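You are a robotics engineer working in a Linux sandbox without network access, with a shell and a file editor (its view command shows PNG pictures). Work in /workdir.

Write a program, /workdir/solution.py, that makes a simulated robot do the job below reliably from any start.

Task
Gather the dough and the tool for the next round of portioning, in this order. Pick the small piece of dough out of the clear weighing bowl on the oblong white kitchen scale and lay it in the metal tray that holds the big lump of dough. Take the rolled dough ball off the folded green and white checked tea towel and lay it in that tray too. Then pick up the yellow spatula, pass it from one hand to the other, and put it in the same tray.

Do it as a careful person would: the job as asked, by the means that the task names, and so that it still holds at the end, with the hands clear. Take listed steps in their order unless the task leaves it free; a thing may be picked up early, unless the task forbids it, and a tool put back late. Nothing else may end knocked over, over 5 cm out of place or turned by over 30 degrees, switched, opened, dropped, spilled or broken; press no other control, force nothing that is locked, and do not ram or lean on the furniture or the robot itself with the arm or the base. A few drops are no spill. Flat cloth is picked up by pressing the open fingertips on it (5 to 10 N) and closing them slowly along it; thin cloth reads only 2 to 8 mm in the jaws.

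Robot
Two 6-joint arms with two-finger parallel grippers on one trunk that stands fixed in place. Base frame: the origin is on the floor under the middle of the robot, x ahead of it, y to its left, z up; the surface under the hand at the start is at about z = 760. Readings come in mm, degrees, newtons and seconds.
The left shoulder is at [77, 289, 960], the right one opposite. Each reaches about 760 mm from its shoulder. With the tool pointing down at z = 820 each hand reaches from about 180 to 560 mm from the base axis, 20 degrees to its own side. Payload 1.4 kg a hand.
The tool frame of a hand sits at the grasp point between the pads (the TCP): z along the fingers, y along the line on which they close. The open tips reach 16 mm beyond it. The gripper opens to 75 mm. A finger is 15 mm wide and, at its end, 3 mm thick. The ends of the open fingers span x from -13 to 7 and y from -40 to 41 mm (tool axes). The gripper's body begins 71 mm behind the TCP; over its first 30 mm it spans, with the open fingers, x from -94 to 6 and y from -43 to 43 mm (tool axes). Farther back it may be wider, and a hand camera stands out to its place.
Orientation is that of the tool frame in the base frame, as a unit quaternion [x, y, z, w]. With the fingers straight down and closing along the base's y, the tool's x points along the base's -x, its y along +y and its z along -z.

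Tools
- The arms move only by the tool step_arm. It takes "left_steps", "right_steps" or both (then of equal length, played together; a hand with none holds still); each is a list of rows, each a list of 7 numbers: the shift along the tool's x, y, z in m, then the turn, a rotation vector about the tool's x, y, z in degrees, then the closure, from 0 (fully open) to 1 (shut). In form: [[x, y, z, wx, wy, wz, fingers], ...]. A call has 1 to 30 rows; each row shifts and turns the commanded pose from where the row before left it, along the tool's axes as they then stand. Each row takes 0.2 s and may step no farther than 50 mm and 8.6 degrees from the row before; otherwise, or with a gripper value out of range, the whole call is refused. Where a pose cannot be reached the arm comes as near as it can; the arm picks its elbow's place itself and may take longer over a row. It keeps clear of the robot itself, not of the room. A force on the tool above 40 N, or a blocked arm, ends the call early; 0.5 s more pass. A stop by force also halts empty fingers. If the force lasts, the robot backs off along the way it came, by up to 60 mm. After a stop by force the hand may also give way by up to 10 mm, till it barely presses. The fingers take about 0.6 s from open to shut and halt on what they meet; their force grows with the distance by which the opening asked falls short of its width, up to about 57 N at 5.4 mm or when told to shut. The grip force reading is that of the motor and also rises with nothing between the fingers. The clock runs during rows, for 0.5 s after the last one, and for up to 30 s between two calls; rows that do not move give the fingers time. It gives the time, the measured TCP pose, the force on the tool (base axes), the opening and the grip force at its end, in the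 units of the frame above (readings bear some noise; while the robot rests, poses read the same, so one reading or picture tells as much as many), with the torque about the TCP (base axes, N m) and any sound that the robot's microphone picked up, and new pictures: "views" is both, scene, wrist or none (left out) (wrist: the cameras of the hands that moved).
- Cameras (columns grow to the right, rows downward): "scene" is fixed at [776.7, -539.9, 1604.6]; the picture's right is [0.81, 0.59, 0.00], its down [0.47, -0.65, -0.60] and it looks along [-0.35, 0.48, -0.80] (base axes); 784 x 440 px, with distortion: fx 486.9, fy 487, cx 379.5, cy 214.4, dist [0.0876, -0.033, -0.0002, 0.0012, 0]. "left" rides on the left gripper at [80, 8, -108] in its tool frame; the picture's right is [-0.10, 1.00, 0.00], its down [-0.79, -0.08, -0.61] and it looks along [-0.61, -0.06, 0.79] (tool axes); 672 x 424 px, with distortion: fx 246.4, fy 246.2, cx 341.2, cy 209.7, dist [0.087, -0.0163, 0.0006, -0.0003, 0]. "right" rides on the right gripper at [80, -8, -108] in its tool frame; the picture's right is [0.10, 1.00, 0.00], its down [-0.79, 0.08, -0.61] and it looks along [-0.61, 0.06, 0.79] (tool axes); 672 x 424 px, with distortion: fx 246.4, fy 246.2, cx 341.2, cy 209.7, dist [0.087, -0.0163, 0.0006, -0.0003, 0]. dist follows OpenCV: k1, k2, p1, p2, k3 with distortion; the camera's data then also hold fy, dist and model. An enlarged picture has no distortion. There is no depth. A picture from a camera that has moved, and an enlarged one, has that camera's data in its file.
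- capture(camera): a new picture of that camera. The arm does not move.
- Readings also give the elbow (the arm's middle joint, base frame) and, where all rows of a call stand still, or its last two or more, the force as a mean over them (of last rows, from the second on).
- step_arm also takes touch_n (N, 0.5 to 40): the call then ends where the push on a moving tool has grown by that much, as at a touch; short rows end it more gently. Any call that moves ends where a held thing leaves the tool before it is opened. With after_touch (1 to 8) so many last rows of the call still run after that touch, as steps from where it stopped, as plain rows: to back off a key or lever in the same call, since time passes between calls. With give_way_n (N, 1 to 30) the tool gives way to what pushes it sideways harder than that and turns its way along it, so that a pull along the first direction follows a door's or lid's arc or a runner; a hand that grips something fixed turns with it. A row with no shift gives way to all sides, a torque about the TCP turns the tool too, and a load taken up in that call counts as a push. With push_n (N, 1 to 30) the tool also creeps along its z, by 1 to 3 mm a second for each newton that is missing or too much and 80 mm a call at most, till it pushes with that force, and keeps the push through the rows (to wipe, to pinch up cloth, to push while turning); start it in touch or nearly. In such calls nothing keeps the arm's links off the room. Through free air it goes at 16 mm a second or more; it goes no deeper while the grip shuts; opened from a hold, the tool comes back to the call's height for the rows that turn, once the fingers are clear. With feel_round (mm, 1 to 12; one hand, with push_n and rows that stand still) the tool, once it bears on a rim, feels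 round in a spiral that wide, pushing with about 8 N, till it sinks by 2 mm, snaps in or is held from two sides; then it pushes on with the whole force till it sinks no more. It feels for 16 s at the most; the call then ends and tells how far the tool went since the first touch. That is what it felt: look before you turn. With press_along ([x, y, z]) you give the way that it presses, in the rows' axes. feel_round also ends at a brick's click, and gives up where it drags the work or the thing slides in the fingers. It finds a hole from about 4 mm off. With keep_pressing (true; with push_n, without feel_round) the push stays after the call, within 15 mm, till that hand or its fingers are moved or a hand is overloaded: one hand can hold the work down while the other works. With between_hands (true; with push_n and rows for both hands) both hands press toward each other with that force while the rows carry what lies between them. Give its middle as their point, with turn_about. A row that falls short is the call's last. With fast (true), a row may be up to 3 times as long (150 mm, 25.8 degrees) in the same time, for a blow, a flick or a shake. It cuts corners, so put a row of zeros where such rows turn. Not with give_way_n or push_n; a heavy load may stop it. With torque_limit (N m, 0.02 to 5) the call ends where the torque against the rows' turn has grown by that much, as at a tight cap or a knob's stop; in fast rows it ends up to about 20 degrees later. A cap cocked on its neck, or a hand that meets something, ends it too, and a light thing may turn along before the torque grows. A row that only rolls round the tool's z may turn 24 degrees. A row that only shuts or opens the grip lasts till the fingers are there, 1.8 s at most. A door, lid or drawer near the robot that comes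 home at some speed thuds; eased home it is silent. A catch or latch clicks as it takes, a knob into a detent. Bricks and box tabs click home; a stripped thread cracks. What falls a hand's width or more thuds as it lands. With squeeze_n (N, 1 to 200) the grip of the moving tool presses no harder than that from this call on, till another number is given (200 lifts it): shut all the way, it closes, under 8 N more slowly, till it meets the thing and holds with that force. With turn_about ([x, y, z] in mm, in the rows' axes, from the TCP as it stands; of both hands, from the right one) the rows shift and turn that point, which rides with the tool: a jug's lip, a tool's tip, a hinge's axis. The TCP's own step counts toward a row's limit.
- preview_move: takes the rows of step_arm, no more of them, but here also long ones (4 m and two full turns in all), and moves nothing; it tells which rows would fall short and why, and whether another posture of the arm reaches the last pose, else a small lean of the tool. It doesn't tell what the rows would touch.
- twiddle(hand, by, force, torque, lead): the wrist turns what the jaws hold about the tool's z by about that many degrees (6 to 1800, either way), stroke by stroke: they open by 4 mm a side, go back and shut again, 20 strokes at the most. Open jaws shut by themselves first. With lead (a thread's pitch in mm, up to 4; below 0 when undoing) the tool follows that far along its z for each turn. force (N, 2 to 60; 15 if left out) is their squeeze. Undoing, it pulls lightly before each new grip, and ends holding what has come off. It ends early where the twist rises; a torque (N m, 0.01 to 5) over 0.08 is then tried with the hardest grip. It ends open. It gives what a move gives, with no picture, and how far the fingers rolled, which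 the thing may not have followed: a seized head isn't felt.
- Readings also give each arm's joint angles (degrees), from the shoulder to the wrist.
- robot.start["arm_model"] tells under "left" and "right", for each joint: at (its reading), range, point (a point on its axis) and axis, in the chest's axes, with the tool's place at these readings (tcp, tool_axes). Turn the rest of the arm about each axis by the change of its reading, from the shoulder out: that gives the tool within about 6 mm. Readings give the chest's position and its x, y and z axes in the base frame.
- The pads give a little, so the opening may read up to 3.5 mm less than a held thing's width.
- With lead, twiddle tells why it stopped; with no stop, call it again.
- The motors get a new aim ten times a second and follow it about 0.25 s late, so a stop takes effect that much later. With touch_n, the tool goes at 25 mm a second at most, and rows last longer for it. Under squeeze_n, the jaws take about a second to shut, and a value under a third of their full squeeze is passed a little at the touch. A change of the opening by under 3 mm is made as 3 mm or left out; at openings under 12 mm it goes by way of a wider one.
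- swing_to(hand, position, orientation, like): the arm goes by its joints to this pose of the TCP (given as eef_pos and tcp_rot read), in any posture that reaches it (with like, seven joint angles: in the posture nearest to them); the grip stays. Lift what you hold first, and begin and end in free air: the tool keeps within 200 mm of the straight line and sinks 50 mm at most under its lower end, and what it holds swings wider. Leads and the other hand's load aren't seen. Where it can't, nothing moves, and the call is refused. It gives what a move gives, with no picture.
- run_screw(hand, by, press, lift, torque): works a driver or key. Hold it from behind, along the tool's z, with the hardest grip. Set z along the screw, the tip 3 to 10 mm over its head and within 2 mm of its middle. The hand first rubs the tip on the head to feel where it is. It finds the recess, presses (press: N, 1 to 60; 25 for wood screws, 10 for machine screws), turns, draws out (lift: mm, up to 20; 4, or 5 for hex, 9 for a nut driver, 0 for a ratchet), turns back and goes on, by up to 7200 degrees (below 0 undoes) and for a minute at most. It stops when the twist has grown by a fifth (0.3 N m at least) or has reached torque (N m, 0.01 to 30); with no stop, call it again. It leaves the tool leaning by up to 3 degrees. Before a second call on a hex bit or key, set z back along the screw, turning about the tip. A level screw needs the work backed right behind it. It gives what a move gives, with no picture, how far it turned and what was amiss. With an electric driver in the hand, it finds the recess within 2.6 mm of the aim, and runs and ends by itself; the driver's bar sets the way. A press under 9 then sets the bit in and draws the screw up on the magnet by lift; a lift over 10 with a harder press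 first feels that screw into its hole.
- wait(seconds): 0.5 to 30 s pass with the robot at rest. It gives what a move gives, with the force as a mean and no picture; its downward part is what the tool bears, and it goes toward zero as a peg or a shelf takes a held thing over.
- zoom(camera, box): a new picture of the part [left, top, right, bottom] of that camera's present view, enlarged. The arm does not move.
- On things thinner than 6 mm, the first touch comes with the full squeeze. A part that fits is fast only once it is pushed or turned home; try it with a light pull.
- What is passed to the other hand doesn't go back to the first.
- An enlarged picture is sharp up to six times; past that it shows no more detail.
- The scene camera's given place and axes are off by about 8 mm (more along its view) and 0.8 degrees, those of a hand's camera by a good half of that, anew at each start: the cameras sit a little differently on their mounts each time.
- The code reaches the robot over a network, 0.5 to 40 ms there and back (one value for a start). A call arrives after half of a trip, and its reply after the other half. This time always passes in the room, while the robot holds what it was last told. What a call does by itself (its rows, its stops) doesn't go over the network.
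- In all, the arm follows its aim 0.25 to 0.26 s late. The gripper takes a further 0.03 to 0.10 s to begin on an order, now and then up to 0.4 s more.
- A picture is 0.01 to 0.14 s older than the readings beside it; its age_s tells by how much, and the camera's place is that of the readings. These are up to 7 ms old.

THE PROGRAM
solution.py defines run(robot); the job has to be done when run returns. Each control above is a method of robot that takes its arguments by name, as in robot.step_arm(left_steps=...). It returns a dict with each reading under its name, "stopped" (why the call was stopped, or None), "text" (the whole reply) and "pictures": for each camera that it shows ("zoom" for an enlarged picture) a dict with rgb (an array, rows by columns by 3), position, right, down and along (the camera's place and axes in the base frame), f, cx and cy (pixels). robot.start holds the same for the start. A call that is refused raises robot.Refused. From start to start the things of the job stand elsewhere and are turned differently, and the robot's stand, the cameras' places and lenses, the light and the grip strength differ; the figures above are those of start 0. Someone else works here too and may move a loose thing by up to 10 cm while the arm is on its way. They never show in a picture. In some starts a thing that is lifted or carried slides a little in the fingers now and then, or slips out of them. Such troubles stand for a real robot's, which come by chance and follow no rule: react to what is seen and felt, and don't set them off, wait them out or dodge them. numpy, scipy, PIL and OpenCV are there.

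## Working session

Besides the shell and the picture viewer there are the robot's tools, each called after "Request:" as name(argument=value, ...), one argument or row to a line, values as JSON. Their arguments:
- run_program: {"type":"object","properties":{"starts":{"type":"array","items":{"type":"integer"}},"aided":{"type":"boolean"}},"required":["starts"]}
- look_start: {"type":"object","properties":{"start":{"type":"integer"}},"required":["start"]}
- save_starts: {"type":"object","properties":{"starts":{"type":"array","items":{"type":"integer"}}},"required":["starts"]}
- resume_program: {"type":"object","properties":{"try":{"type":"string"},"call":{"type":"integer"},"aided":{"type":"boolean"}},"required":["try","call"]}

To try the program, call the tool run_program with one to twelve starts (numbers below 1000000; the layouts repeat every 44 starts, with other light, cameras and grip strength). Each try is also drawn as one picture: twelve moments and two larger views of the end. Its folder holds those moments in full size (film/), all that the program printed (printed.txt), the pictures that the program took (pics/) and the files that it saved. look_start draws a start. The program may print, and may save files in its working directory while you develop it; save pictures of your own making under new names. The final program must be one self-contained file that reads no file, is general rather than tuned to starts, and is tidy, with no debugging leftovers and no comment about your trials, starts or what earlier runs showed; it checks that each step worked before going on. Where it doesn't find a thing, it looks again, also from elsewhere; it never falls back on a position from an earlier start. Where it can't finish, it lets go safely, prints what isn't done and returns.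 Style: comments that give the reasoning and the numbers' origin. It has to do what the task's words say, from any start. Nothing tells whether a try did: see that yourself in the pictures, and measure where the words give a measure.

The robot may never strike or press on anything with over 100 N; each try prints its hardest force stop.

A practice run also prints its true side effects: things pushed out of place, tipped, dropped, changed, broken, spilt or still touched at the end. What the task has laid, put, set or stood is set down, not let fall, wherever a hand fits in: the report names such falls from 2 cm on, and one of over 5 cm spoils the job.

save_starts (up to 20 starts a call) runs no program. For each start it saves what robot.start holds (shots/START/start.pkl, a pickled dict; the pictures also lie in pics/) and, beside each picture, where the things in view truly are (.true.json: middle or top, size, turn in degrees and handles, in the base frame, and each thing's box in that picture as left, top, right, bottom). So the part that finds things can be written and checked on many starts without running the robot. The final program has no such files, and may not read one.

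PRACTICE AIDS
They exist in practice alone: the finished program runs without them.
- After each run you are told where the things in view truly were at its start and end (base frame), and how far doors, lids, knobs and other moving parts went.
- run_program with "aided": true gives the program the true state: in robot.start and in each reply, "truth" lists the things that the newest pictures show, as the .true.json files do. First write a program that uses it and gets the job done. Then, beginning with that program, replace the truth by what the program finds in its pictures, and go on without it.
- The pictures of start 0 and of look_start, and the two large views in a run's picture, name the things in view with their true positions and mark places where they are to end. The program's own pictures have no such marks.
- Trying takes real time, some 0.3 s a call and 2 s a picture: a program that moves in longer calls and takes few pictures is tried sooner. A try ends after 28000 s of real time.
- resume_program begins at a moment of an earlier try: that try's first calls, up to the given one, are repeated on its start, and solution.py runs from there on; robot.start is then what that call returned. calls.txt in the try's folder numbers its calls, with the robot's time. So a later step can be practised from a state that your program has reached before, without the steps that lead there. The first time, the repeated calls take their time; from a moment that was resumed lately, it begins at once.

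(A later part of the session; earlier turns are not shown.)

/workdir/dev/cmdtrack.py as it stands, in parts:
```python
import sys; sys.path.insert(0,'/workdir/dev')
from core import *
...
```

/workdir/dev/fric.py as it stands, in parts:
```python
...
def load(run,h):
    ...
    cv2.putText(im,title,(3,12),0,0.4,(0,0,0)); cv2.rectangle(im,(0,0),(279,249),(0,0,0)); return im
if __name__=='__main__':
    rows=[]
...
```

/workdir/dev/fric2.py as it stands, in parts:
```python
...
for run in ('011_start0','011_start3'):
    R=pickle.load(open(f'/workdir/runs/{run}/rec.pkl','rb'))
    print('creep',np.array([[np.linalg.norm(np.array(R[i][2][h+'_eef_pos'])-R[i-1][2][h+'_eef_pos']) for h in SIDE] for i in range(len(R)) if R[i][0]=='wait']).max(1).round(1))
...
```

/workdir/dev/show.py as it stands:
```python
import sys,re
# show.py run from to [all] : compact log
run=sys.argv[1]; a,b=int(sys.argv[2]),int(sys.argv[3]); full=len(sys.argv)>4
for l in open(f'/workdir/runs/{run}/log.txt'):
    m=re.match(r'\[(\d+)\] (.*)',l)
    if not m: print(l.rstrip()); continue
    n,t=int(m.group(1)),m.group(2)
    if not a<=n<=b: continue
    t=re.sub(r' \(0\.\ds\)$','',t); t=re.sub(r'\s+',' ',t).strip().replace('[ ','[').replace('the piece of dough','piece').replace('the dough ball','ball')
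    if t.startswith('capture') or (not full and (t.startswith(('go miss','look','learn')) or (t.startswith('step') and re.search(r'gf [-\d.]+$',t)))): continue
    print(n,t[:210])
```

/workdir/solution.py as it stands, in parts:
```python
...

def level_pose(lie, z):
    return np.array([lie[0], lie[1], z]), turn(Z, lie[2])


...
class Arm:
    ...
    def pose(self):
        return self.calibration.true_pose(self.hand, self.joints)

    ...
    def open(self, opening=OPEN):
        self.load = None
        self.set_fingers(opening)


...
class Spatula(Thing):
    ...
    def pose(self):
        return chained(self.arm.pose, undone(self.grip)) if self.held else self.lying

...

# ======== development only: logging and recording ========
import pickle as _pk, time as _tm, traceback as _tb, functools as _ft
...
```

Request:
run_program(
  starts=[2,4,5,7,13,16],
  aided=true,
)

```text
start 2: the program ran to its end; ended at 223 s after 121 calls; force stops 0; side effects: none; picture: runs/013_start2/film.png
truly, at the start (base frame, mm): dough piece middle [643.0, -336.0, 812.0]; work tray top [608.0, -81.0, 763.0], turned -86.0 degrees; dough ball middle [380.0, -230.0, 786.0]; spatula middle [306.0, 73.0, 763.0], turned 101.0 degrees; work tray middle [608.0, -81.0, 774.0], turned -86.0 degrees; folded tea towel middle [355.0, -205.0, 768.0], turned -90.0 degrees; dough ball middle [514.0, 147.0, 773.0]; dough ball middle [562.0, 144.0, 774.0]; dough ball middle [561.0, 195.0, 772.0]; dough ball middle [574.0, 97.0, 774.0]; dough ball middle [561.0, 239.0, 774.0]; tray of dough balls middle [566.0, 225.0, 774.0], turned -87.0 degrees; dough ball middle [604.0, 148.0, 772.0]; dough ball middle [562.0, 291.0, 773.0]; dough ball middle [607.0, 197.0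, 773.0]; scale zero button middle [532.0, -329.0, 787.0], slid to -0.0 (shut 0.0, open 2.0)
truly, at the end (base frame, mm): dough piece middle [596.0, -171.0, 771.0]; work tray top [608.0, -81.0, 763.0], turned -86.0 degrees; dough ball middle [515.0, -192.0, 773.0]; spatula middle [544.0, -61.0, 766.0], turned 91.0 degrees; work tray middle [608.0, -81.0, 774.0], turned -86.0 degrees; folded tea towel middle [355.0, -205.0, 768.0], turned -90.0 degrees; scale zero button middle [532.0, -329.0, 787.0], slid to -0.0 (shut 0.0, open 2.0); dough ball middle [550.0, 334.0, 774.0]; dough ball middle [562.0, 291.0, 773.0]
truly, parts that move: scale zero button slides from 0 (shut) to 2 (open) mm: -0 at the start, -0 to -0 on the way, -0 at the end; scale power button slides from 0 (shut) to 2 (open) mm: -0 at the start, -0 to -0 on the way, -0 at the end; round scale tare button slides from 0 (shut) to 2 (open) mm: -0 at the start, -0 to -0 on the way, -0 at the end; round scale power button slides from 0 (shut) to 2 (open) mm: -0 at the start, -0 to -0 on the way, -0 at the end
the spatula: it has been moved

start 4: the program ran to its end; ended at 422 s after 216 calls; force stops 0; side effects: none; picture: runs/013_start4/film.png
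truly, at the start (base frame, mm): dough piece middle [693.0, -336.0, 812.0]; work tray top [658.0, -81.0, 763.0], turned -86.0 degrees; dough ball middle [430.0, -230.0, 786.0]; spatula middle [326.0, 31.0, 763.0], turned 159.0 degrees; work tray middle [658.0, -81.0, 774.0], turned -86.0 degrees; folded tea towel middle [405.0, -205.0, 768.0], turned -90.0 degrees; dough ball middle [564.0, 147.0, 773.0]; scale zero button middle [582.0, -329.0, 787.0], slid to -0.0 (shut 0.0, open 2.0); dough ball middle [612.0, 144.0, 774.0]; dough ball middle [611.0, 195.0, 772.0]; dough ball middle [624.0, 97.0, 774.0]; dough ball middle [611.0, 239.0, 774.0]; scale power button middle [654.0, -277.0, 787.0], slid to -0.0 (shut 0.0, open 2.0); tray of dough balls middle [616.0, 225.0, 774.0], turned -87.0 degrees; dough ball middle [654.0, 148.0, 772.0]; dough ball middle [612.0, 291.0, 773.0]
truly, at the end (base frame, mm): dough piece middle [624.0, -170.0, 771.0]; work tray top [658.0, -81.0, 763.0], turned -86.0 degrees; dough ball middle [607.0, -110.0, 773.0]; spatula middle [565.0, -82.0, 766.0], turned 93.0 degrees; work tray middle [658.0, -81.0, 774.0], turned -86.0 degrees; folded tea towel middle [405.0, -205.0, 768.0], turned -90.0 degrees
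truly, parts that move: scale zero button slides from 0 (shut) to 2 (open) mm: -0 at the start, -0 to -0 on the way, -0 at the end; scale power button slides from 0 (shut) to 2 (open) mm: -0 at the start, -0 to -0 on the way, -0 at the end; round scale tare button slides from 0 (shut) to 2 (open) mm: -0 at the start, -0 to -0 on the way, -0 at the end; round scale power button slides from 0 (shut) to 2 (open) mm: -0 at the start, -0 to -0 on the way, -0 at the end
the piece of dough: the right hand is held up 8 mm short
the piece of dough: the right hand is held up 10 mm short
the piece of dough: the right hand is held up 13 mm short
the piece of dough: the right hand is held up 9 mm short
the piece of dough: the right hand is held up 8 mm short
the piece of dough: the right hand is held up 10 mm short

start 5: the program ran to its end; ended at 66 s after 22 calls; force stops 0; side effects: none; picture: runs/013_start5/film.png
truly, at the start (base frame, mm): dough piece middle [763.0, 218.0, 812.0]; work tray top [558.0, 373.0, 763.0], turned -41.0 degrees; dough ball middle [502.0, 106.0, 786.0]; spatula middle [255.0, 189.0, 763.0], turned -15.0 degrees; work tray middle [558.0, 373.0, 774.0], turned -41.0 degrees; dough ball middle [330.0, 468.0, 773.0]; dough ball middle [407.0, 474.0, 774.0]; dough ball middle [366.0, 499.0, 774.0]; dough ball middle [329.0, 535.0, 772.0]; dough ball middle [393.0, 532.0, 772.0]; dough ball middle [438.0, 510.0, 773.0]; dough ball middle [299.0, 566.0, 774.0]; tray of dough balls middle [311.0, 560.0, 774.0], turned -42.0 degrees; dough piece middle [510.0, 410.0, 770.0]; dough ball middle [361.0, 568.0, 773.0]; folded tea towel middle [467.0, 106.0, 768.0], turned -45.0 degrees
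truly, at the end (base frame, mm): dough piece middle [763.0, 218.0, 812.0]; work tray top [558.0, 373.0, 763.0], turned -41.0 degrees; dough ball middle [502.0, 106.0, 786.0]; spatula middle [255.0, 189.0, 763.0], turned -15.0 degrees; work tray middle [558.0, 373.0, 774.0], turned -41.0 degrees; dough ball middle [330.0, 468.0, 773.0]; dough ball middle [329.0, 535.0, 772.0]; dough ball middle [299.0, 566.0, 774.0]; dough ball middle [366.0, 499.0, 774.0]; tray of dough balls middle [311.0, 560.0, 774.0], turned -42.0 degrees; dough ball middle [263.0, 603.0, 773.0]; dough ball middle [224.0, 625.0, 774.0]; dough ball middle [318.0, 605.0, 773.0]; dough ball middle [361.0, 568.0, 773.0]; dough ball middle [285.0, 630.0, 772.0]; dough ball middle [407.0, 474.0, 774.0]
truly, parts that move: scale zero button slides from 0 (shut) to 2 (open) mm: -0 at the start, -0 to -0 on the way, -0 at the end; scale power button slides from 0 (shut) to 2 (open) mm: -0 at the start, -0 to -0 on the way, -0 at the end; round scale power button slides from 0 (shut) to 2 (open) mm: -0 at the start, -0 to -0 on the way, -0 at the end; round scale tare button slides from 0 (shut) to 2 (open) mm: -0 at the start, -0 to -0 on the way, -0 at the end
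the piece of dough: no hand can get at it
the piece of dough: no hand can get at it
the piece of dough: no hand can get at it
the piece of dough: no hand can get at it
the piece of dough: no hand can get at it
the piece of dough: no hand can get at it
the piece of dough: no hand can get at it
the piece of dough: no hand can get at it
Stopped: the piece of dough didn't get into the tray in 8 attempts. Still to be put in the tray: the piece of dough, the dough ball, the spatula.

start 7: the program ran to its end; ended at 465 s after 236 calls; force stops 0; side effects: none; picture: runs/013_start7/film.png
truly, at the start (base frame, mm): dough piece middle [743.0, -136.0, 812.0]; work tray top [708.0, 119.0, 763.0], turned -86.0 degrees; dough ball middle [480.0, -30.0, 786.0]; spatula middle [351.0, 207.0, 763.0], turned 172.0 degrees; work tray middle [708.0, 119.0, 774.0], turned -86.0 degrees; folded tea towel middle [455.0, -5.0, 768.0], turned -90.0 degrees; scale zero button middle [632.0, -128.0, 787.0], slid to -0.0 (shut 0.0, open 2.0); dough ball middle [614.0, 348.0, 773.0]
truly, at the end (base frame, mm): dough piece middle [665.0, 32.0, 771.0]; work tray top [708.0, 119.0, 763.0], turned -86.0 degrees; dough ball middle [668.0, 122.0, 773.0]; spatula middle [634.0, 136.0, 766.0], turned 85.0 degrees; work tray middle [708.0, 119.0, 774.0], turned -86.0 degrees
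truly, parts that move: scale zero button slides from 0 (shut) to 2 (open) mm: -0 at the start, -0 to -0 on the way, -0 at the end; scale power button slides from 0 (shut) to 2 (open) mm: -0 at the start, -0 to -0 on the way, -0 at the end; round scale tare button slides from 0 (shut) to 2 (open) mm: -0 at the start, -0 to -0 on the way, -0 at the end; round scale power button slides from 0 (shut) to 2 (open) mm: -0 at the start, -0 to -0 on the way, -0 at the end
the piece of dough: the right hand is held up 9 mm short
the piece of dough: it isn't in the right hand any more
the piece of dough: the right arm was stopped: stopped in row 20 (right hand): the arm was blocked (hand on something outside); the commanded pose is now the measured one
the piece of dough: the right hand is held up 10 mm short
the piece of dough: it isn't in the right hand any more
the piece of dough: the right hand is held up 11 mm short
the dough ball: it isn't in the left hand any more

start 13: the program ran to its end; ended at 257 s after 137 calls; force stops 0; side effects: none; picture: runs/013_start13/film.png
truly, at the start (base frame, mm): dough piece middle [643.0, -386.0, 812.0]; work tray top [608.0, -131.0, 763.0], turned -86.0 degrees; dough ball middle [380.0, -280.0, 786.0]; spatula middle [206.0, -6.0, 763.0], turned -50.0 degrees; work tray middle [608.0, -131.0, 774.0], turned -86.0 degrees; folded tea towel middle [355.0, -255.0, 768.0], turned -90.0 degrees; dough ball middle [514.0, 97.0, 773.0]; scale zero button middle [532.0, -379.0, 787.0], slid to -0.0 (shut 0.0, open 2.0); dough ball middle [562.0, 94.0, 774.0]; dough ball middle [574.0, 47.0, 774.0]; scale power button middle [603.0, -327.0, 787.0], slid to -0.0 (shut 0.0, open 2.0); dough ball middle [561.0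, 145.0, 772.0]; dough ball middle [561.0, 189.0, 774.0]; tray of dough balls middle [566.0, 175.0, 774.0], turned -87.0 degrees; dough piece middle [617.0, -147.0, 773.0]; dough ball middle [604.0, 98.0, 772.0]
truly, at the end (base frame, mm): dough piece middle [508.0, -229.0, 771.0]; work tray top [608.0, -131.0, 763.0], turned -86.0 degrees; dough ball middle [507.0, -153.0, 773.0]; spatula middle [563.0, -119.0, 766.0], turned 108.0 degrees; work tray middle [608.0, -131.0, 774.0], turned -86.0 degrees; folded tea towel middle [355.0, -255.0, 768.0], turned -90.0 degrees; scale zero button middle [532.0, -379.0, 787.0], slid to -0.0 (shut 0.0, open 2.0); weighing bowl middle [624.0, -435.0, 833.0], turned -147.0 degrees; dough ball middle [550.0, 284.0, 774.0]
truly, parts that move: scale zero button slides from 0 (shut) to 2 (open) mm: -0 at the start, -0 to -0 on the way, -0 at the end; scale power button slides from 0 (shut) to 2 (open) mm: -0 at the start, -0 to -0 on the way, -0 at the end; round scale tare button slides from 0 (shut) to 2 (open) mm: -0 at the start, -0 to -0 on the way, -0 at the end; round scale power button slides from 0 (shut) to 2 (open) mm: -0 at the start, -0 to -0 on the way, -0 at the end
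the piece of dough: it isn't in the right hand any more

start 16: the program ran to its end; ended at 49 s after 20 calls; force stops 0; side effects: none; picture: runs/013_start16/film.png
truly, at the start (base frame, mm): dough piece middle [253.0, -727.0, 812.0]; work tray top [408.0, -522.0, 763.0], turned -131.0 degrees; dough ball middle [142.0, -467.0, 786.0]; spatula middle [231.0, -135.0, 763.0], turned -88.0 degrees; work tray middle [408.0, -522.0, 774.0], turned -131.0 degrees; folded tea towel middle [142.0, -431.0, 768.0], turned -135.0 degrees; dough ball middle [503.0, -294.0, 773.0]; dough piece middle [445.0, -475.0, 770.0]; dough ball middle [510.0, -372.0, 774.0]; dough ball middle [535.0, -330.0, 774.0]; dough piece middle [403.0, -540.0, 773.0]; dough ball middle [545.0, -402.0, 773.0]; dough piece middle [397.0, -574.0, 771.0]; dough piece middle [422.0, -563.0, 772.0]; dough ball middle [570.0, -294.0, 772.0]; dough ball middle [567.0, -358.0, 772.0]
truly, at the end (base frame, mm): dough piece middle [253.0, -727.0, 812.0]; work tray top [408.0, -522.0, 763.0], turned -131.0 degrees; dough ball middle [142.0, -467.0, 786.0]; spatula middle [231.0, -135.0, 763.0], turned -88.0 degrees; work tray middle [408.0, -522.0, 774.0], turned -131.0 degrees; folded tea towel middle [142.0, -431.0, 768.0], turned -135.0 degrees; scale zero button middle [180.0, -644.0, 787.0], slid to -0.0 (shut 0.0, open 2.0); scale power button middle [267.0, -658.0, 787.0], slid to -0.0 (shut 0.0, open 2.0); dough piece middle [403.0, -540.0, 773.0]; dough piece middle [397.0, -574.0, 771.0]; dough piece middle [422.0, -563.0, 772.0]; dough piece middle [445.0, -475.0, 770.0]; weighing bowl middle [208.0, -743.0, 833.0], turned 171.0 degrees; dough piece middle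 [412.0, -613.0, 770.0]; dough piece middle [435.0, -598.0, 771.0]; kitchen scale middle [212.0, -713.0, 780.0], turned 171.0 degrees
truly, parts that move: scale zero button slides from 0 (shut) to 2 (open) mm: -0 at the start, -0 to -0 on the way, -0 at the end; scale power button slides from 0 (shut) to 2 (open) mm: -0 at the start, -0 to -0 on the way, -0 at the end
Stopped: the left hand's camera recognises nothing on the table. Still to be put in the tray: everything.
```

```bash
cd /workdir; python dev/show.py 013_start4 14 62 all | cut -c1-170 | grep -v "^.. look\|learn"
```

```text
15 step r 15 rows -> [384.8 -112.3 957.7] F [-2.7 -3.1 -1.3] w 75.0 gf 0.2
15 go miss [0.3 0.1 1.4]
15 travel right [371.8 -120. 940. ] tilt 18 q [32. 17. 90. 60. -15. -47.] miss [0.3 0.1 1.4]
16 fit tray scene reach 125 -> [659. -72. 3.5] 0.84 (1.7s)
16 fit tray scene reach 125 -> [616.5 215. 4. ] 0.73 (1.7s)
16 fit bowl scene reach 85 -> [673.5 -369.8 37. ] 0.68 (1.3s)
16 plan_pass left give [1. -0. 12.5] take [54.4 -0. -7.9] meet [400. 60. 895.] (3.6s)
16 plan_dough_grip inf radius 13.0 focus [0. 0. 0.]
16 plan_dough_grip 4.2 right [689.9 -325.9 821.5] tilt 36 q [-4. 69. 39. 36. -4. -21.] radius 13.0 focus [0. 0. 0.] crowd 1.7 open 40 (1.1s)
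16 plan_dough_place 1.8 right [620. -165.4 784.7] tilt 25 q [13. 66. 48. 40. 1. -1.] held [-1. 0. 9.]
17 step r 14 rows -> [632.8 -358.1 923.4] F [-7.5 0.7 -1.7] w 75.0 gf 0.0
17 go miss [-0.1 0.2 -0.9]
17 travel right [637.8 -350.6 925. ] tilt 30 q [-6. 59. 31. 60. 1. -1.] miss [-0.1 0.2 -0.9]
18 spot piece right True mark 51 used True [695.5 -330.5 812.5] err [2.5 5.5 0.5] size 14.2 slim 1.54
18 fit bowl right reach 85 -> [675.5 -373.5 34.5] 0.43 (1.3s)
18 plan_dough_grip inf radius 11.4 focus [-12.5 -10.8 0. ]
18 plan_dough_grip 9.5 right [690.6 -333.3 821.5] tilt 36 q [-6. 74. 28. 49. 22. 62.] radius 11.4 focus [-12.5 -10.8 0. ] crowd 4.6 open 39 (1.7s)
18 plan_dough_place 1.6 right [620. -165.4 784.7] tilt 25 q [13. 66. 48. 40. 1. -1.] held [-1. 0. 9.]
19 step r 3 rows -> [631. -357.9 965.2] F [-2. 1. -1.8] w 75.0 gf 0.0
19 go miss [-1.7 -0.3 -0.4]
20 step r 15 rows -> [684.1 -342.2 968.2] F [6.4 -0.7 0.2] w 75.0 gf 0.1
20 go miss [-0.5 -0.1 2.2]
21 step r 7 rows -> [686.5 -343.6 887.5] F [0.4 1.2 0.4] w 75.0 gf 0.1
21 go miss [1.1 -1.3 -4.5]
21 travel right [690.6 -333.3 891.5] tilt 39 q [-6. 65. 30. 51. 22. 62.] miss [1.1 -1.3 -4.5]
22 step r 4 rows -> [686.4 -343.9 888.3] F [-2.4 0. 0. ] w 39.1 gf 0.0
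23 spot piece right True mark 51 used True [699.3 -327.2 814.1] err [6.3 8.8 2.1] size 14.2 slim 1.52
24 step r 9 rows -> [690.2 -341.9 847.7] F [-14. 1.3 -0.6] w 39.1 gf 0.1
24 go miss [1.6 -1.1 0.5]
25 spot piece right True mark 51 used True [698.5 -326.9 814.4] err [5.5 9.1 2.4] size 13.3 slim 1.42
26 step r 5 rows -> [685.9 -340.4 828.8] F [-0.4 -0.1 0.8] w 39.1 gf 0.2
26 go miss [-2. 0.8 -1.8]
27 step r 3 rows -> [689.1 -342. 827.5] F [-6.6 0.6 1. ] w 39.1 gf 0.0
27 go miss [1.8 -1.2 8.2]
28 step r 3 rows -> [692. -340.5 826.9] F [3. -1. 4.6] w 38.9 gf 0.1
28 go miss [4.4 0.5 7.2]
29 step r 3 rows -> [691.5 -342. 826.2] F [-5.2 1.4 4.8] w 38.9 gf 0.1
29 go miss [4.2 -0.6 6.8]
30 step r 4 rows -> [691.6 -342. 826.2] F [-4.7 0.7 4.3] w 38.9 gf 0.1
31 step r 5 rows -> [674. -345.6 828.2] F [7.3 -0.4 -1.1] w 39.1 gf 0.1
31 go miss [-5.7 3.8 -19. ]
32 step r 3 rows -> [671.5 -346.7 861.6] F [11.8 -1.5 -1.9] w 39.1 gf 0.1
32 go miss [-2.3 -1.6 3.3]
33 step r 21 rows -> [217.9 -471.5 1020.3] F [2.8 -1.8 1.1] w 39.1 gf 0.1
33 go miss [1. -3.2 0.9]
33 travel right [223. -463. 1020.] tilt 0 q [-47. 1. 94. 85. 0. 0.] miss [1. -3.2 0.9]
34 step r 4 rows -> [217.3 -471.3 1020.4] F [1.9 -0.8 1.5] w 75.0 gf 0.1
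34 withdraw
34 plan_dough_grip inf radius 11.4 focus [-12.5 -10.8 0. ]
34 plan_dough_grip 7.2 right [693.2 -328.9 823.4] tilt 36 q [-5. 71. 35. 41. 16. 50.] radius 11.4 focus [-12.5 -10.8 0. ] crowd 3.6 open 37 (1.1s)
34 plan_dough_place 2.5 right [620. -165.4 784.7] tilt 25 q [12. 66. 48. 40. 1. -1.] held [-1. 0. 9.]
35 step r 17 rows -> [633.5 -358.7 921.6] F [-12.3 0.6 -2.2] w 75.0 gf 0.0
35 go miss [0.6 2. -0.4]
35 travel right [637.8 -350.6 925. ] tilt 30 q [-6. 60. 31. 59. 1. -1.] miss [0.6 2. -0.4]
36 spot piece right True mark 52 used True [687.9 -323.2 812.5] err [5.9 10.8 0.5] size 14.6 slim 1.57
36 fit bowl right reach 85 -> [675.9 -368.2 44. ] 0.50 (1.4s)
36 plan_dough_grip inf radius 11.7 focus [-10.6 -12.6 0. ]
36 plan_dough_grip 8.4 right [683.9 -324.7 822.2] tilt 22 q [-9. 73. 31. 55. 8. -105.] radius 11.7 focus [-10.6 -12.6 0. ] crowd 3.8 open 39 (1.6s)
36 plan_dough_place 1.6 right [620. -165.4 784.7] tilt 25 q [12. 66. 48. 40. 1. -1.] held [-1. 0. 9.]
37 step r 3 rows -> [632.2 -359. 964.8] F [0.7 -0.5 -0.8] w 75.0 gf 0.1
37 go miss [-1.2 0.1 0.9]
38 step r 30 rows -> [680.1 -337.6 965.5] F [-1. -0.7 -1.1] w 75.0 gf 0.0
38 go miss [0.7 -0.2 -0.3]
39 step r 6 rows -> [681.3 -337.1 893.2] F [-4. 0.8 1.5] w 75.0 gf 0.0
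39 go miss [2.5 0.3 4.1]
39 travel right [683.9 -324.7 892.2] tilt 24 q [-9. 68. 27. 62. 8. -105.] miss [2.5 0.3 4.1]
40 step r 4 rows -> [680.7 -336.8 889.8] F [-5.9 1.3 -1. ] w 39.1 gf 0.1
41 spot piece right True mark 52 used False [687.9 -323.2 812.5] err [5.9 10.8 0.5]
42 step r 9 rows -> [676.5 -337.5 839.1] F [1.6 -1.4 0.6] w 39.1 gf 0.1
42 go miss [-2.6 -1.1 -7.6]
43 spot piece right True mark 52 used True [689.2 -323.8 812.2] err [7.2 10.2 0.2] size 15.2 slim 1.63
44 step r 3 rows -> [682.4 -336.4 845.1] F [-4.2 -0.1 -0.3] w 39.1 gf 0.0
44 go miss [1.8 0.8 2.1]
45 step r 4 rows -> [680.7 -338.8 834.1] F [8.9 -1.8 -0.8] w 39.1 gf 0.0
45 go miss [-0.2 -0.5 5.2]
46 step r 3 rows -> [684.9 -337.6 828.7] F [-7.4 0.7 2.3] w 39.1 gf 0.1
46 go miss [3.9 -0. 9.7]
47 step r 4 rows -> [684.9 -337.6 828.7] F [-7.6 1.1 2.7] w 39.1 gf 0.1
48 step r 5 rows -> [672.2 -338.3 847.9] F [-4.2 0.5 -1. ] w 39.1 gf 0.1
48 go miss [-3.2 0.8 -3.5]
49 step r 3 rows -> [673.5 -338.4 877.3] F [7.8 -1.3 1. ] w 39.1 gf 0.1
49 go miss [1.4 0. -0.9]
50 step r 19 rows -> [218.7 -468.6 1017.6] F [2.6 -0.7 0.5] w 39.1 gf 0.1
50 go miss [1. -0.1 -1.7]
50 travel right [223. -463. 1020.] tilt 0 q [-47. 1. 94. 85. 0. -0.] miss [1. -0.1 -1.7]
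51 step r 4 rows -> [218.5 -468.8 1018. ] F [1.2 -1.2 1.7] w 75.0 gf 0.0
51 withdraw
51 plan_dough_grip inf radius 11.7 focus [-10.6 -12.6 0. ]
51 plan_dough_grip 8.4 right [684.3 -324.8 821.5] tilt 31 q [-3. 72. 32. 46. 11. 49.] radius 11.7 focus [-10.6 -12.6 0. ] crowd 4.5 open 37 (1.5s)
51 plan_dough_place 2.5 right [620. -165.4 784.7] tilt 25 q [12. 67. 48. 40. 1. -1.] held [-1. 0. 9.]
52 step r 19 rows -> [676.2 -307.7 922.6] F [-7.7 -0.4 -1.7] w 75.0 gf 0.0
52 go miss [-0.7 3.1 -0.8]
52 travel right [680. -300. 925.] tilt 40 q [-1. 59. 37. 44. 1. -1.] miss [-0.7 3.1 -0.8]
53 spot piece right True mark 52 used True [689.2 -324.3 811.9] err [8.2 9.7 -0.1] size 15.8 slim 1.64
53 fit bowl right reach 85 -> [677.2 -370.3 45.5] 0.38 (1.2s)
53 plan_dough_grip inf radius 12.3 focus [-10.5 -12.7 0. ]
53 plan_dough_grip 9.4 right [685.1 -325.8 821.6] tilt 22 q [-9. 74. 29. 56. 8. -105.] radius 12.3 focus [-10.5 -12.7 0. ] crowd 4.6 open 40 (1.7s)
53 plan_dough_place 1.5 right [620. -165.4 784.7] tilt 25 q [12. 67. 48. 40. 1. -1.] held [-1. 0. 9.]
54 step r 3 rows -> [675.8 -307. 959.6] F [-4.8 -1. -1.5] w 75.0 gf 0.1
54 go miss [0.4 -0. -3.5]
55 step r 23 rows -> [680.4 -337.9 969.1] F [7.2 -1.7 2.1] w 75.0 gf 0.1
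55 go miss [-0.2 -0.9 5.7]
56 step r 7 rows -> [680.6 -337. 883.2] F [2.7 -0.5 0.8] w 75.0 gf 0.0
56 go miss [0.5 0.1 -4. ]
56 travel right [685.1 -325.8 891.6] tilt 25 q [-10. 66. 31. 58. 8. -105.] miss [0.5 0.1 -4. ]
57 step r 4 rows -> [679.7 -336.8 878.8] F [-1.9 1.6 -0.8] w 39.9 gf 0.0
58 spot piece right True mark 52 used False [689.2 -324.3 811.9] err [8.2 9.7 -0.1]
59 step r 8 rows -> [680.9 -339.8 854.2] F [-2.5 0.7 0.9] w 39.9 gf 0.1
59 go miss [0.7 -2.8 8.9]
60 spot piece right True mark 52 used False [689.2 -324.3 811.9] err [8.2 9.7 -0.1]
61 step r 7 rows -> [681.3 -335.2 829.2] F [-2.2 -0.2 1. ] w 39.9 gf 0.1
61 go miss [1.8 2.5 2.4]
62 step r 3 rows -> [682.3 -338.1 829.3] F [8.3 -1.2 2.5] w 39.9 gf 0.0
62 go miss [2.4 -1.1 12.3]
```

View /workdir/runs/013_start4/film.png

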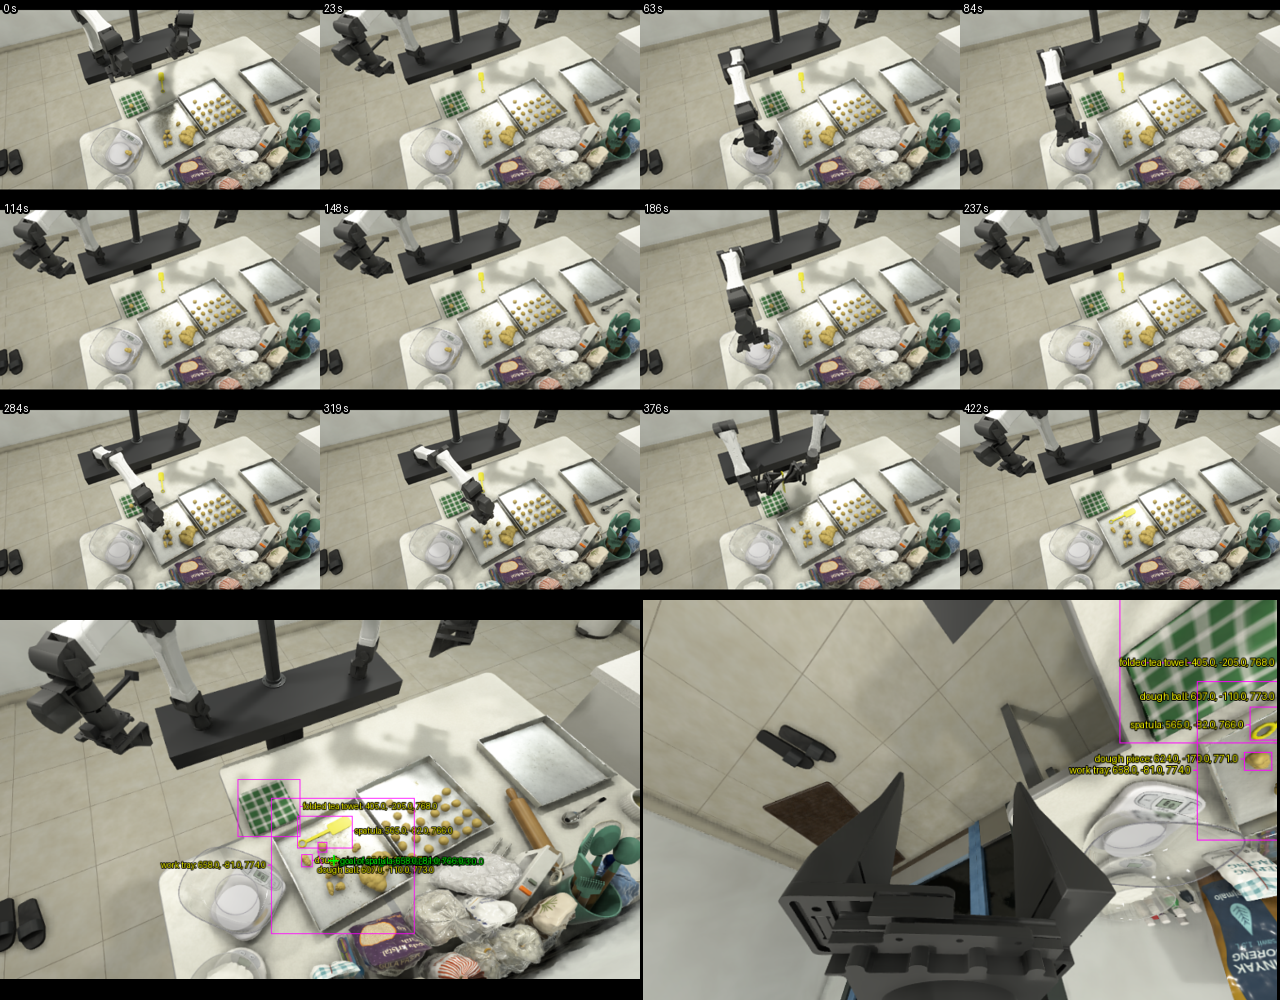

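```bash
cd /workdir; cat > dev/replay.py <<'E'
"""replay(run, hook): run the run's own solution.py on its recorded replies; hook(n, name, kwargs, reply, G) after each call"""
import pickle, sys, numpy as np, io, contextlib
class Done(BaseException): pass
def replay(run, hook=None, upto=10**9, src=None):
    rec=pickle.load(open(f'/workdir/runs/{run}/rec.pkl','rb'))
    txt=open(src or f'/workdir/runs/{run}/solution.py').read().split('# ======== development only')[0]
    G={'__name__':'sol'}; exec(compile(txt,'sol','exec'),G)
    init=G['Bench'].__init__
    def bi(s,robot): G['B']=s; init(s,robot)
    G['Bench'].__init__=bi
    di=G['Dough'].__init__
    def dd(s,*a,**k): G.setdefault('D',[]).append(s); di(s,*a,**k)
    G['Dough'].__init__=dd
    class R:
        Refused=type('Refused',(Exception,),{}); start=rec[0][2]; n=0
        def __getattr__(s,name):
            def call(**k):
                if hook: hook(s.n,rec,G)      # state after call n
                s.n+=1
                if s.n>upto or s.n>=len(rec): raise Done
                assert rec[s.n][0]==name,(s.n,name,rec[s.n][0])
                return rec[s.n][2]
            return call
    try: G['run'](R())
    except Done: pass
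    return G,rec
def truth(rec,n,name,near=None):
    for i in range(n,-1,-1):
        ts=[t for t in rec[i][2].get('truth') or [] if t['name']==name and 'centre' in t]
        if near is not None: ts=[t for t in ts if np.linalg.norm(np.array(t['centre'])-near)<40]
        if ts: return ts[0],i
    return None,None
E
cat > dev/an6.py <<'E'
import sys; sys.path.insert(0,'/workdir/dev')
from replay import *
import re
np.set_printoptions(precision=1,suppress=True,linewidth=200)
run=sys.argv[1]; calls=[int(a) for a in sys.argv[2:]]
out=[]
def hook(n,rec,G):
    if n in calls:
        B=G['B']; d=G['D'][0]; h='right' if 'right_steps' in rec[n][1] else 'left'; arm=B.arms[h]
        tp,i=truth(rec,n,'dough piece',d.place); tb,j=truth(rec,n,'weighing bowl')
        err=d.place-tp['centre']; pose=(arm.pose[0]-err,arm.pose[1])
        lie=np.r_[tb['centre'][:2],tb['yaw']]
        pts=G['HAND']+arm.opening*G['SPREAD']; W=G['placed'](pose,pts)
        rim=G['placed'](G['level_pose'](lie,864),np.c_[G['BOWL'].points,np.zeros(144)])
        D=G['cdist'](W,rim); k=np.unravel_index(D.argmin(),D.shape)
        print(n,'err',err,'bowl',tb['centre'],tb['yaw'],tb.get('size'),'@',j,'est',B.room.bowl-np.r_[err[:2],0],'lowest',W[:,2].min().round(1),'rim dist %.1f'%D.min(),'hand pt',pts[k[0]],'rim in tool',(rim[k[1]]-pose[0])@pose[1])
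        out.append((n,pose,lie,arm.opening))
G,rec=replay(run,hook,max(calls))
pickle.dump(out,open(f'/tmp/contacts_{run}.pkl','wb'))
E
python dev/show.py 013_start4 0 300 all | grep -B2 "rows -> .* w [34].*" | grep -B0 -A0 "xxxx"; python dev/show.py 013_start4 0 300 all | grep -A1 "step r [0-9] rows -> \[6.* 8[23]" | grep -v "^--" | paste - - | cut -c1-140 | head -40
```

```text
26 step r 5 rows -> [685.9 -340.4 828.8] F [-0.4 -0.1 0.8] w 39.1 gf 0.2	26 go miss [-2. 0.8 -1.8]
27 step r 3 rows -> [689.1 -342. 827.5] F [-6.6 0.6 1. ] w 39.1 gf 0.0	27 go miss [1.8 -1.2 8.2]
28 step r 3 rows -> [692. -340.5 826.9] F [3. -1. 4.6] w 38.9 gf 0.1	28 go miss [4.4 0.5 7.2]
29 step r 3 rows -> [691.5 -342. 826.2] F [-5.2 1.4 4.8] w 38.9 gf 0.1	29 go miss [4.2 -0.6 6.8]
30 step r 4 rows -> [691.6 -342. 826.2] F [-4.7 0.7 4.3] w 38.9 gf 0.1	31 step r 5 rows -> [674. -345.6 828.2] F [7.3 -0.4 -1.1] w 39.1 gf 0
31 go miss [-5.7 3.8 -19. ]	42 step r 9 rows -> [676.5 -337.5 839.1] F [1.6 -1.4 0.6] w 39.1 gf 0.1
42 go miss [-2.6 -1.1 -7.6]	45 step r 4 rows -> [680.7 -338.8 834.1] F [8.9 -1.8 -0.8] w 39.1 gf 0.0
45 go miss [-0.2 -0.5 5.2]	46 step r 3 rows -> [684.9 -337.6 828.7] F [-7.4 0.7 2.3] w 39.1 gf 0.1
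46 go miss [3.9 -0. 9.7]	47 step r 4 rows -> [684.9 -337.6 828.7] F [-7.6 1.1 2.7] w 39.1 gf 0.1
48 step r 5 rows -> [672.2 -338.3 847.9] F [-4.2 0.5 -1. ] w 39.1 gf 0.1	61 step r 7 rows -> [681.3 -335.2 829.2] F [-2.2 -0.2 1. ] w 39.9 g
61 go miss [1.8 2.5 2.4]	62 step r 3 rows -> [682.3 -338.1 829.3] F [8.3 -1.2 2.5] w 39.9 gf 0.0
62 go miss [2.4 -1.1 12.3]	63 step r 4 rows -> [682.4 -338.1 829.3] F [8.8 -2.4 2.3] w 39.9 gf 0.2
64 step r 5 rows -> [669.3 -337.8 835.4] F [10.1 -1. -0.6] w 39.9 gf 0.1	64 go miss [-4.1 2.2 -16.7]
75 step r 3 rows -> [681.3 -331.9 838.4] F [-1.2 0.7 1.1] w 52.1 gf 0.1	75 go miss [2.4 2.9 12.3]
76 step r 5 rows -> [684.5 -336. 823.7] F [4.1 0. 3.3] w 51.9 gf 0.0	76 go miss [5.8 -2.1 7.7]
77 step r 3 rows -> [684.3 -334.1 822.9] F [3.7 -0.6 6. ] w 52.1 gf 0.0	77 go miss [5.6 0.5 6.5]
78 step r 3 rows -> [684.1 -335.9 823.8] F [2.1 0.5 3.1] w 51.9 gf 0.1	78 go miss [5.6 -1.1 7.2]
79 step r 4 rows -> [684.1 -335.9 823.8] F [2.3 0.6 2.7] w 51.9 gf 0.0	80 step r 5 rows -> [664.1 -334.3 824.9] F [8.8 0.4 1. ] w 52.1 gf 0.
80 go miss [-6.5 0.6 -18.7]	91 step r 5 rows -> [664.5 -332.8 834.7] F [1.2 -0.3 1.3] w 50.0 gf 0.1
91 go miss [4. -0.5 7.5]	92 step r 5 rows -> [662. -332.3 825.4] F [0. 0. -0.1] w 50.0 gf 0.0
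92 go miss [0.8 0.2 7.5]	93 step r 3 rows -> [667.3 -334.6 822.5] F [-8.4 1.7 3.7] w 50.0 gf 0.1
93 go miss [6.5 -2. 4.7]	94 step r 3 rows -> [667.3 -332.4 823.7] F [1.9 -0.5 2.1] w 50.0 gf 0.2
94 go miss [6.2 0.3 5.4]	95 step r 4 rows -> [667.3 -332.4 823.7] F [0.8 -0.6 1.5] w 50.0 gf 0.0
96 step r 5 rows -> [644.3 -333. 824.9] F [7.9 -0.7 -0.8] w 50.0 gf 0.1	96 go miss [-9.6 0.2 -18.7]
107 step r 3 rows -> [653.2 -334.8 829.2] F [-7.1 1.4 0.8] w 39.9 gf 0.1	107 go miss [3.8 1.1 1.1]
108 step r 3 rows -> [651.4 -336.7 827.6] F [8.2 -2.2 1.4] w 39.9 gf 0.0	108 go miss [2.2 -0.7 10.1]
109 step r 4 rows -> [651.4 -336.7 827.6] F [7.9 -1.7 0.9] w 39.9 gf 0.0	110 step r 5 rows -> [639.5 -340.4 838.9] F [3.8 0. -1.8] w 39.9 gf
110 go miss [-5.1 -0.3 -13.2]	123 step r 5 rows -> [648.5 -333.8 829.2] F [-7.3 1.2 0.8] w 39.1 gf 0.1
123 go miss [-0.1 -0.5 1. ]	124 step r 3 rows -> [648.4 -333.5 823.5] F [6.4 -1.5 4.2] w 39.1 gf 0.0
124 go miss [-0.3 -0.1 5.1]	125 step r 3 rows -> [648.5 -333.3 823. ] F [-7.4 1.5 2.8] w 39.1 gf 0.6
125 go miss [-0. 0.4 4.9]	126 step r 3 rows -> [649.5 -333.1 822.3] F [2.9 -0.5 5.6] w 39.1 gf 0.4
126 go miss [0.5 0.5 4.3]	127 step r 4 rows -> [649.6 -330.5 821.5] F [2.2 -1.2 4.8] w 20.2 gf 0.9
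128 step r 6 rows -> [649.1 -333.3 839.3] F [13.4 -3.1 -1. ] w 20.2 gf 0.1	128 go miss [-0.6 -2.5 -12.3]
159 step r 3 rows -> [603.8 -115. 822.2] F [0.5 0.6 1.7] w 22.1 gf 0.2	159 go miss [0.6 -0.9 -1.1]
```

```bash
cd /workdir; python dev/an6.py 013_start4 26 29 46 62 78 94 108 126; python - <<'E'
import json,glob
for f in glob.glob('/workdir/shots/*/pics/*scene*.true.json')[:40]:
    for t in json.load(open(f)) if isinstance(json.load(open(f)),list) else json.load(open(f)).get('things',[]):
        if 'bowl' in t['name']: print(t); raise SystemExit
E
```

```text
26 err [5.5 9.1 2.4] bowl [672.0, -379.0, 833.0] -144.0 [249.0, 182.0, 65.0] @ 26 est [ 670.  -382.6   34.5] lowest 806.4 rim dist 10.7 hand pt [ 100.   21. -119.] rim in tool [ 110.    24.4 -120.8]
the piece of dough: the right hand is held up 8 mm short
29 err [1.5 9.1 2.4] bowl [675.0, -378.0, 833.0] -145.0 [249.0, 182.0, 65.0] @ 29 est [ 674.  -382.6   34.5] lowest 804.9 rim dist 11.9 hand pt [ 100.    21.  -126.5] rim in tool [ 109.7   27.9 -126.1]
the piece of dough: the right hand is held up 10 mm short
46 err [ 6.2 10.2  0.2] bowl [667.0, -379.0, 833.0] -138.0 [249.0, 182.0, 65.0] @ 46 est [ 669.7 -378.5   44. ] lowest 808.5 rim dist 17.9 hand pt [  6.5 -43.8 -53. ] rim in tool [ 14.7 -59.7 -53.4]
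the piece of dough: the right hand is held up 13 mm short
62 err [ 7.2  8.7 -0.1] bowl [666.0, -379.0, 833.0] -137.0 [249.0, 182.0, 65.0] @ 62 est [ 670.  -379.    45.5] lowest 811.1 rim dist 17.6 hand pt [  6.5 -44.1 -53. ] rim in tool [ 13.1 -60.3 -50.8]
the piece of dough: the right hand is held up 9 mm short
78 err [ 6.2  8.3 -0.4] bowl [668.0, -379.0, 833.0] -136.0 [249.0, 182.0, 65.0] @ 78 est [ 669.9 -377.8   47. ] lowest 809.0 rim dist 12.9 hand pt [  6.5  50.1 -53. ] rim in tool [ 17.7  55.  -48.8]
the piece of dough: the right hand is held up 8 mm short
94 err [ 1.9 10.3  0.6] bowl [656.0, -378.0, 833.0] -134.0 [249.0, 182.0, 65.0] @ 94 est [ 662.5 -378.7   53.5] lowest 807.9 rim dist 9.3 hand pt [  79.  -21. -104.] rim in tool [ 80.2 -24.9 -95.7]
the piece of dough: the right hand is held up 10 mm short
108 err [8.6 8.2 0.6] bowl [642.0, -377.0, 833.0] -127.0 [249.0, 182.0, 65.0] @ 108 est [ 647.  -376.3   55.5] lowest 811.2 rim dist 21.2 hand pt [  6.5 -44.1 -53. ] rim in tool [ 11.2 -63.1 -44.8]
126 err [10.4  4.7  1.8] bowl [637.0, -369.0, 839.0] -127.0 [249.0, 182.0, 65.0] @ 126 est [ 645.  -374.3   60.5] lowest 804.8 rim dist 23.0 hand pt [  6.5 -43.8 -53. ] rim in tool [ 11.  -66.2 -51. ]
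{'name': 'weighing bowl', 'centre': [622.0, -379.0, 833.0], 'size': [249.0, 182.0, 65.0], 'yaw': -144.0, 'tilt': 0, 'foot_top_z': [800.0, 865.0], 'box': [223, 310, 367, 432]}
```

```bash
cd /workdir; cat dev/truecam.py; ls runs/013_start4/pics | head -50 | tr '\n' ' '
```

```text
import pickle,json,numpy as np,cv2
from scipy.spatial.transform import Rotation as Rot
from scipy.optimize import least_squares
from camerr import proj
def things(i):
    T={}
    for c in ('scene','left','right'):
        for t in json.load(open(f'/workdir/shots/{i}/pics/000_{c}.true.json'))['things']:
            n=t['name']
            if n=='dough ball' and t['centre'][2]<780: continue
            if n=='dough piece' and t['centre'][2]<790: continue
            if n=='work tray' and 'top' in t: n='floor'
            T.setdefault(n,t)
    return T
def world(i):
    "R,t taking start-0 coordinates to start i"
    T=things(i); a=T['work tray']['yaw']+86
    R=Rot.from_euler('z',a,degrees=True).as_matrix()
    return R,np.array(T['dough piece']['centre'])-R@[643,-336,812],a
def truecam(i,c='scene'):
    s=pickle.load(open(f'/workdir/shots/{i}/start.pkl','rb')); p=s['pictures'][c]
    T=[t for t in json.load(open(f'/workdir/shots/{i}/pics/000_{c}.true.json'))['things'] if 'box' in t and (t['name'].startswith('dough') or 'button' in t['name'])]
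    T=[t for t in T if t['box'][0]>0 and t['box'][1]>0 and t['box'][2]<p['rgb'].shape[1]-1 and t['box'][3]<p['rgb'].shape[0]-1]
    P=np.array([t['centre'] for t in T]); U=np.array([[(t['box'][0]+t['box'][2])/2,(t['box'][1]+t['box'][3])/2] for t in T])
    R0=np.array([p['right'],p['down'],p['along']]).T
    f=lambda v: np.r_[(proj(p,P,Rot.from_rotvec(v[:3],degrees=True).as_matrix()@R0,p['position']+v[3:])-U).ravel(),v[3:]/15]
    v=least_squares(f,np.zeros(6),loss='soft_l1').x
    q=dict(p); R=Rot.from_rotvec(v[:3],degrees=True).as_matrix()@R0
    q.update(position=p['position']+v[3:],right=R[:,0],down=R[:,1],along=R[:,2]); return q
000_left.json 000_left.png 000_right.json 000_right.png 000_scene.json 000_scene.png 004_scene.json 004_scene.png 006_left.json 006_left.png 009_left.json 009_left.png 011_left.json 011_left.png 015_right.json 015_right.png 018_right.json 018_right.png 020_right.json 020_right.png 023_right.json 023_right.png 029_right.json 029_right.png 032_right.json 032_right.png 046_right.json 046_right.png 052_right.json 052_right.png 055_right.json 055_right.png 068_right.json 068_right.png 074_right.json 074_right.png 076_right.json 076_right.png 088_right.json 088_right.png 091_right.json 091_right.png 094_right.json 094_right.png 107_right.json 107_right.png 110_right.json 110_right.png 112_right.json 112_right.png 
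```

```bash
cd /workdir; python - <<'E'
import pickle,numpy as np
from PIL import Image
rec=pickle.load(open('runs/013_start4/rec.pkl','rb'))
ims=[]
for n in (18,23,25,41,43,60):
    r=rec[n][2]; p=r['pictures']['right']; ims.append(p['rgb'])
    if n in(25,): print([(t['name'],t.get('centre'),t.get('size'),t.get('box')) for t in r['truth']][:12])
Image.fromarray(np.vstack([np.hstack(ims[i:i+2]) for i in (0,2,4)])).save('/tmp/m.png')
E
```

```text
[('dough piece', [693.0, -336.0, 812.0], None, None), ('work tray', None, [263.0, 262.0], None), ('dough ball', [430.0, -230.0, 786.0], None, None), ('spatula', [326.0, 31.0, 763.0], [184.0, 41.0, 8.0], None), ('work tray', [658.0, -81.0, 774.0], [292.0, 291.0, 28.0], None), ('weighing bowl', [672.0, -379.0, 833.0], [249.0, 182.0, 65.0], None), ('kitchen scale', [654.0, -354.0, 780.0], [155.0, 187.0, 40.0], None), ('scale power button', [654.0, -277.0, 787.0], None, None), ('round scale tare button', [774.0, -406.0, 782.0], None, None), ('scale zero button', [582.0, -329.0, 787.0], None, None), ('round scale power button', [792.0, -387.0, 782.0], None, None), ('round scale', [831.0, -443.0, 774.0], [136.0, 162.0, 28.0], None)]
```

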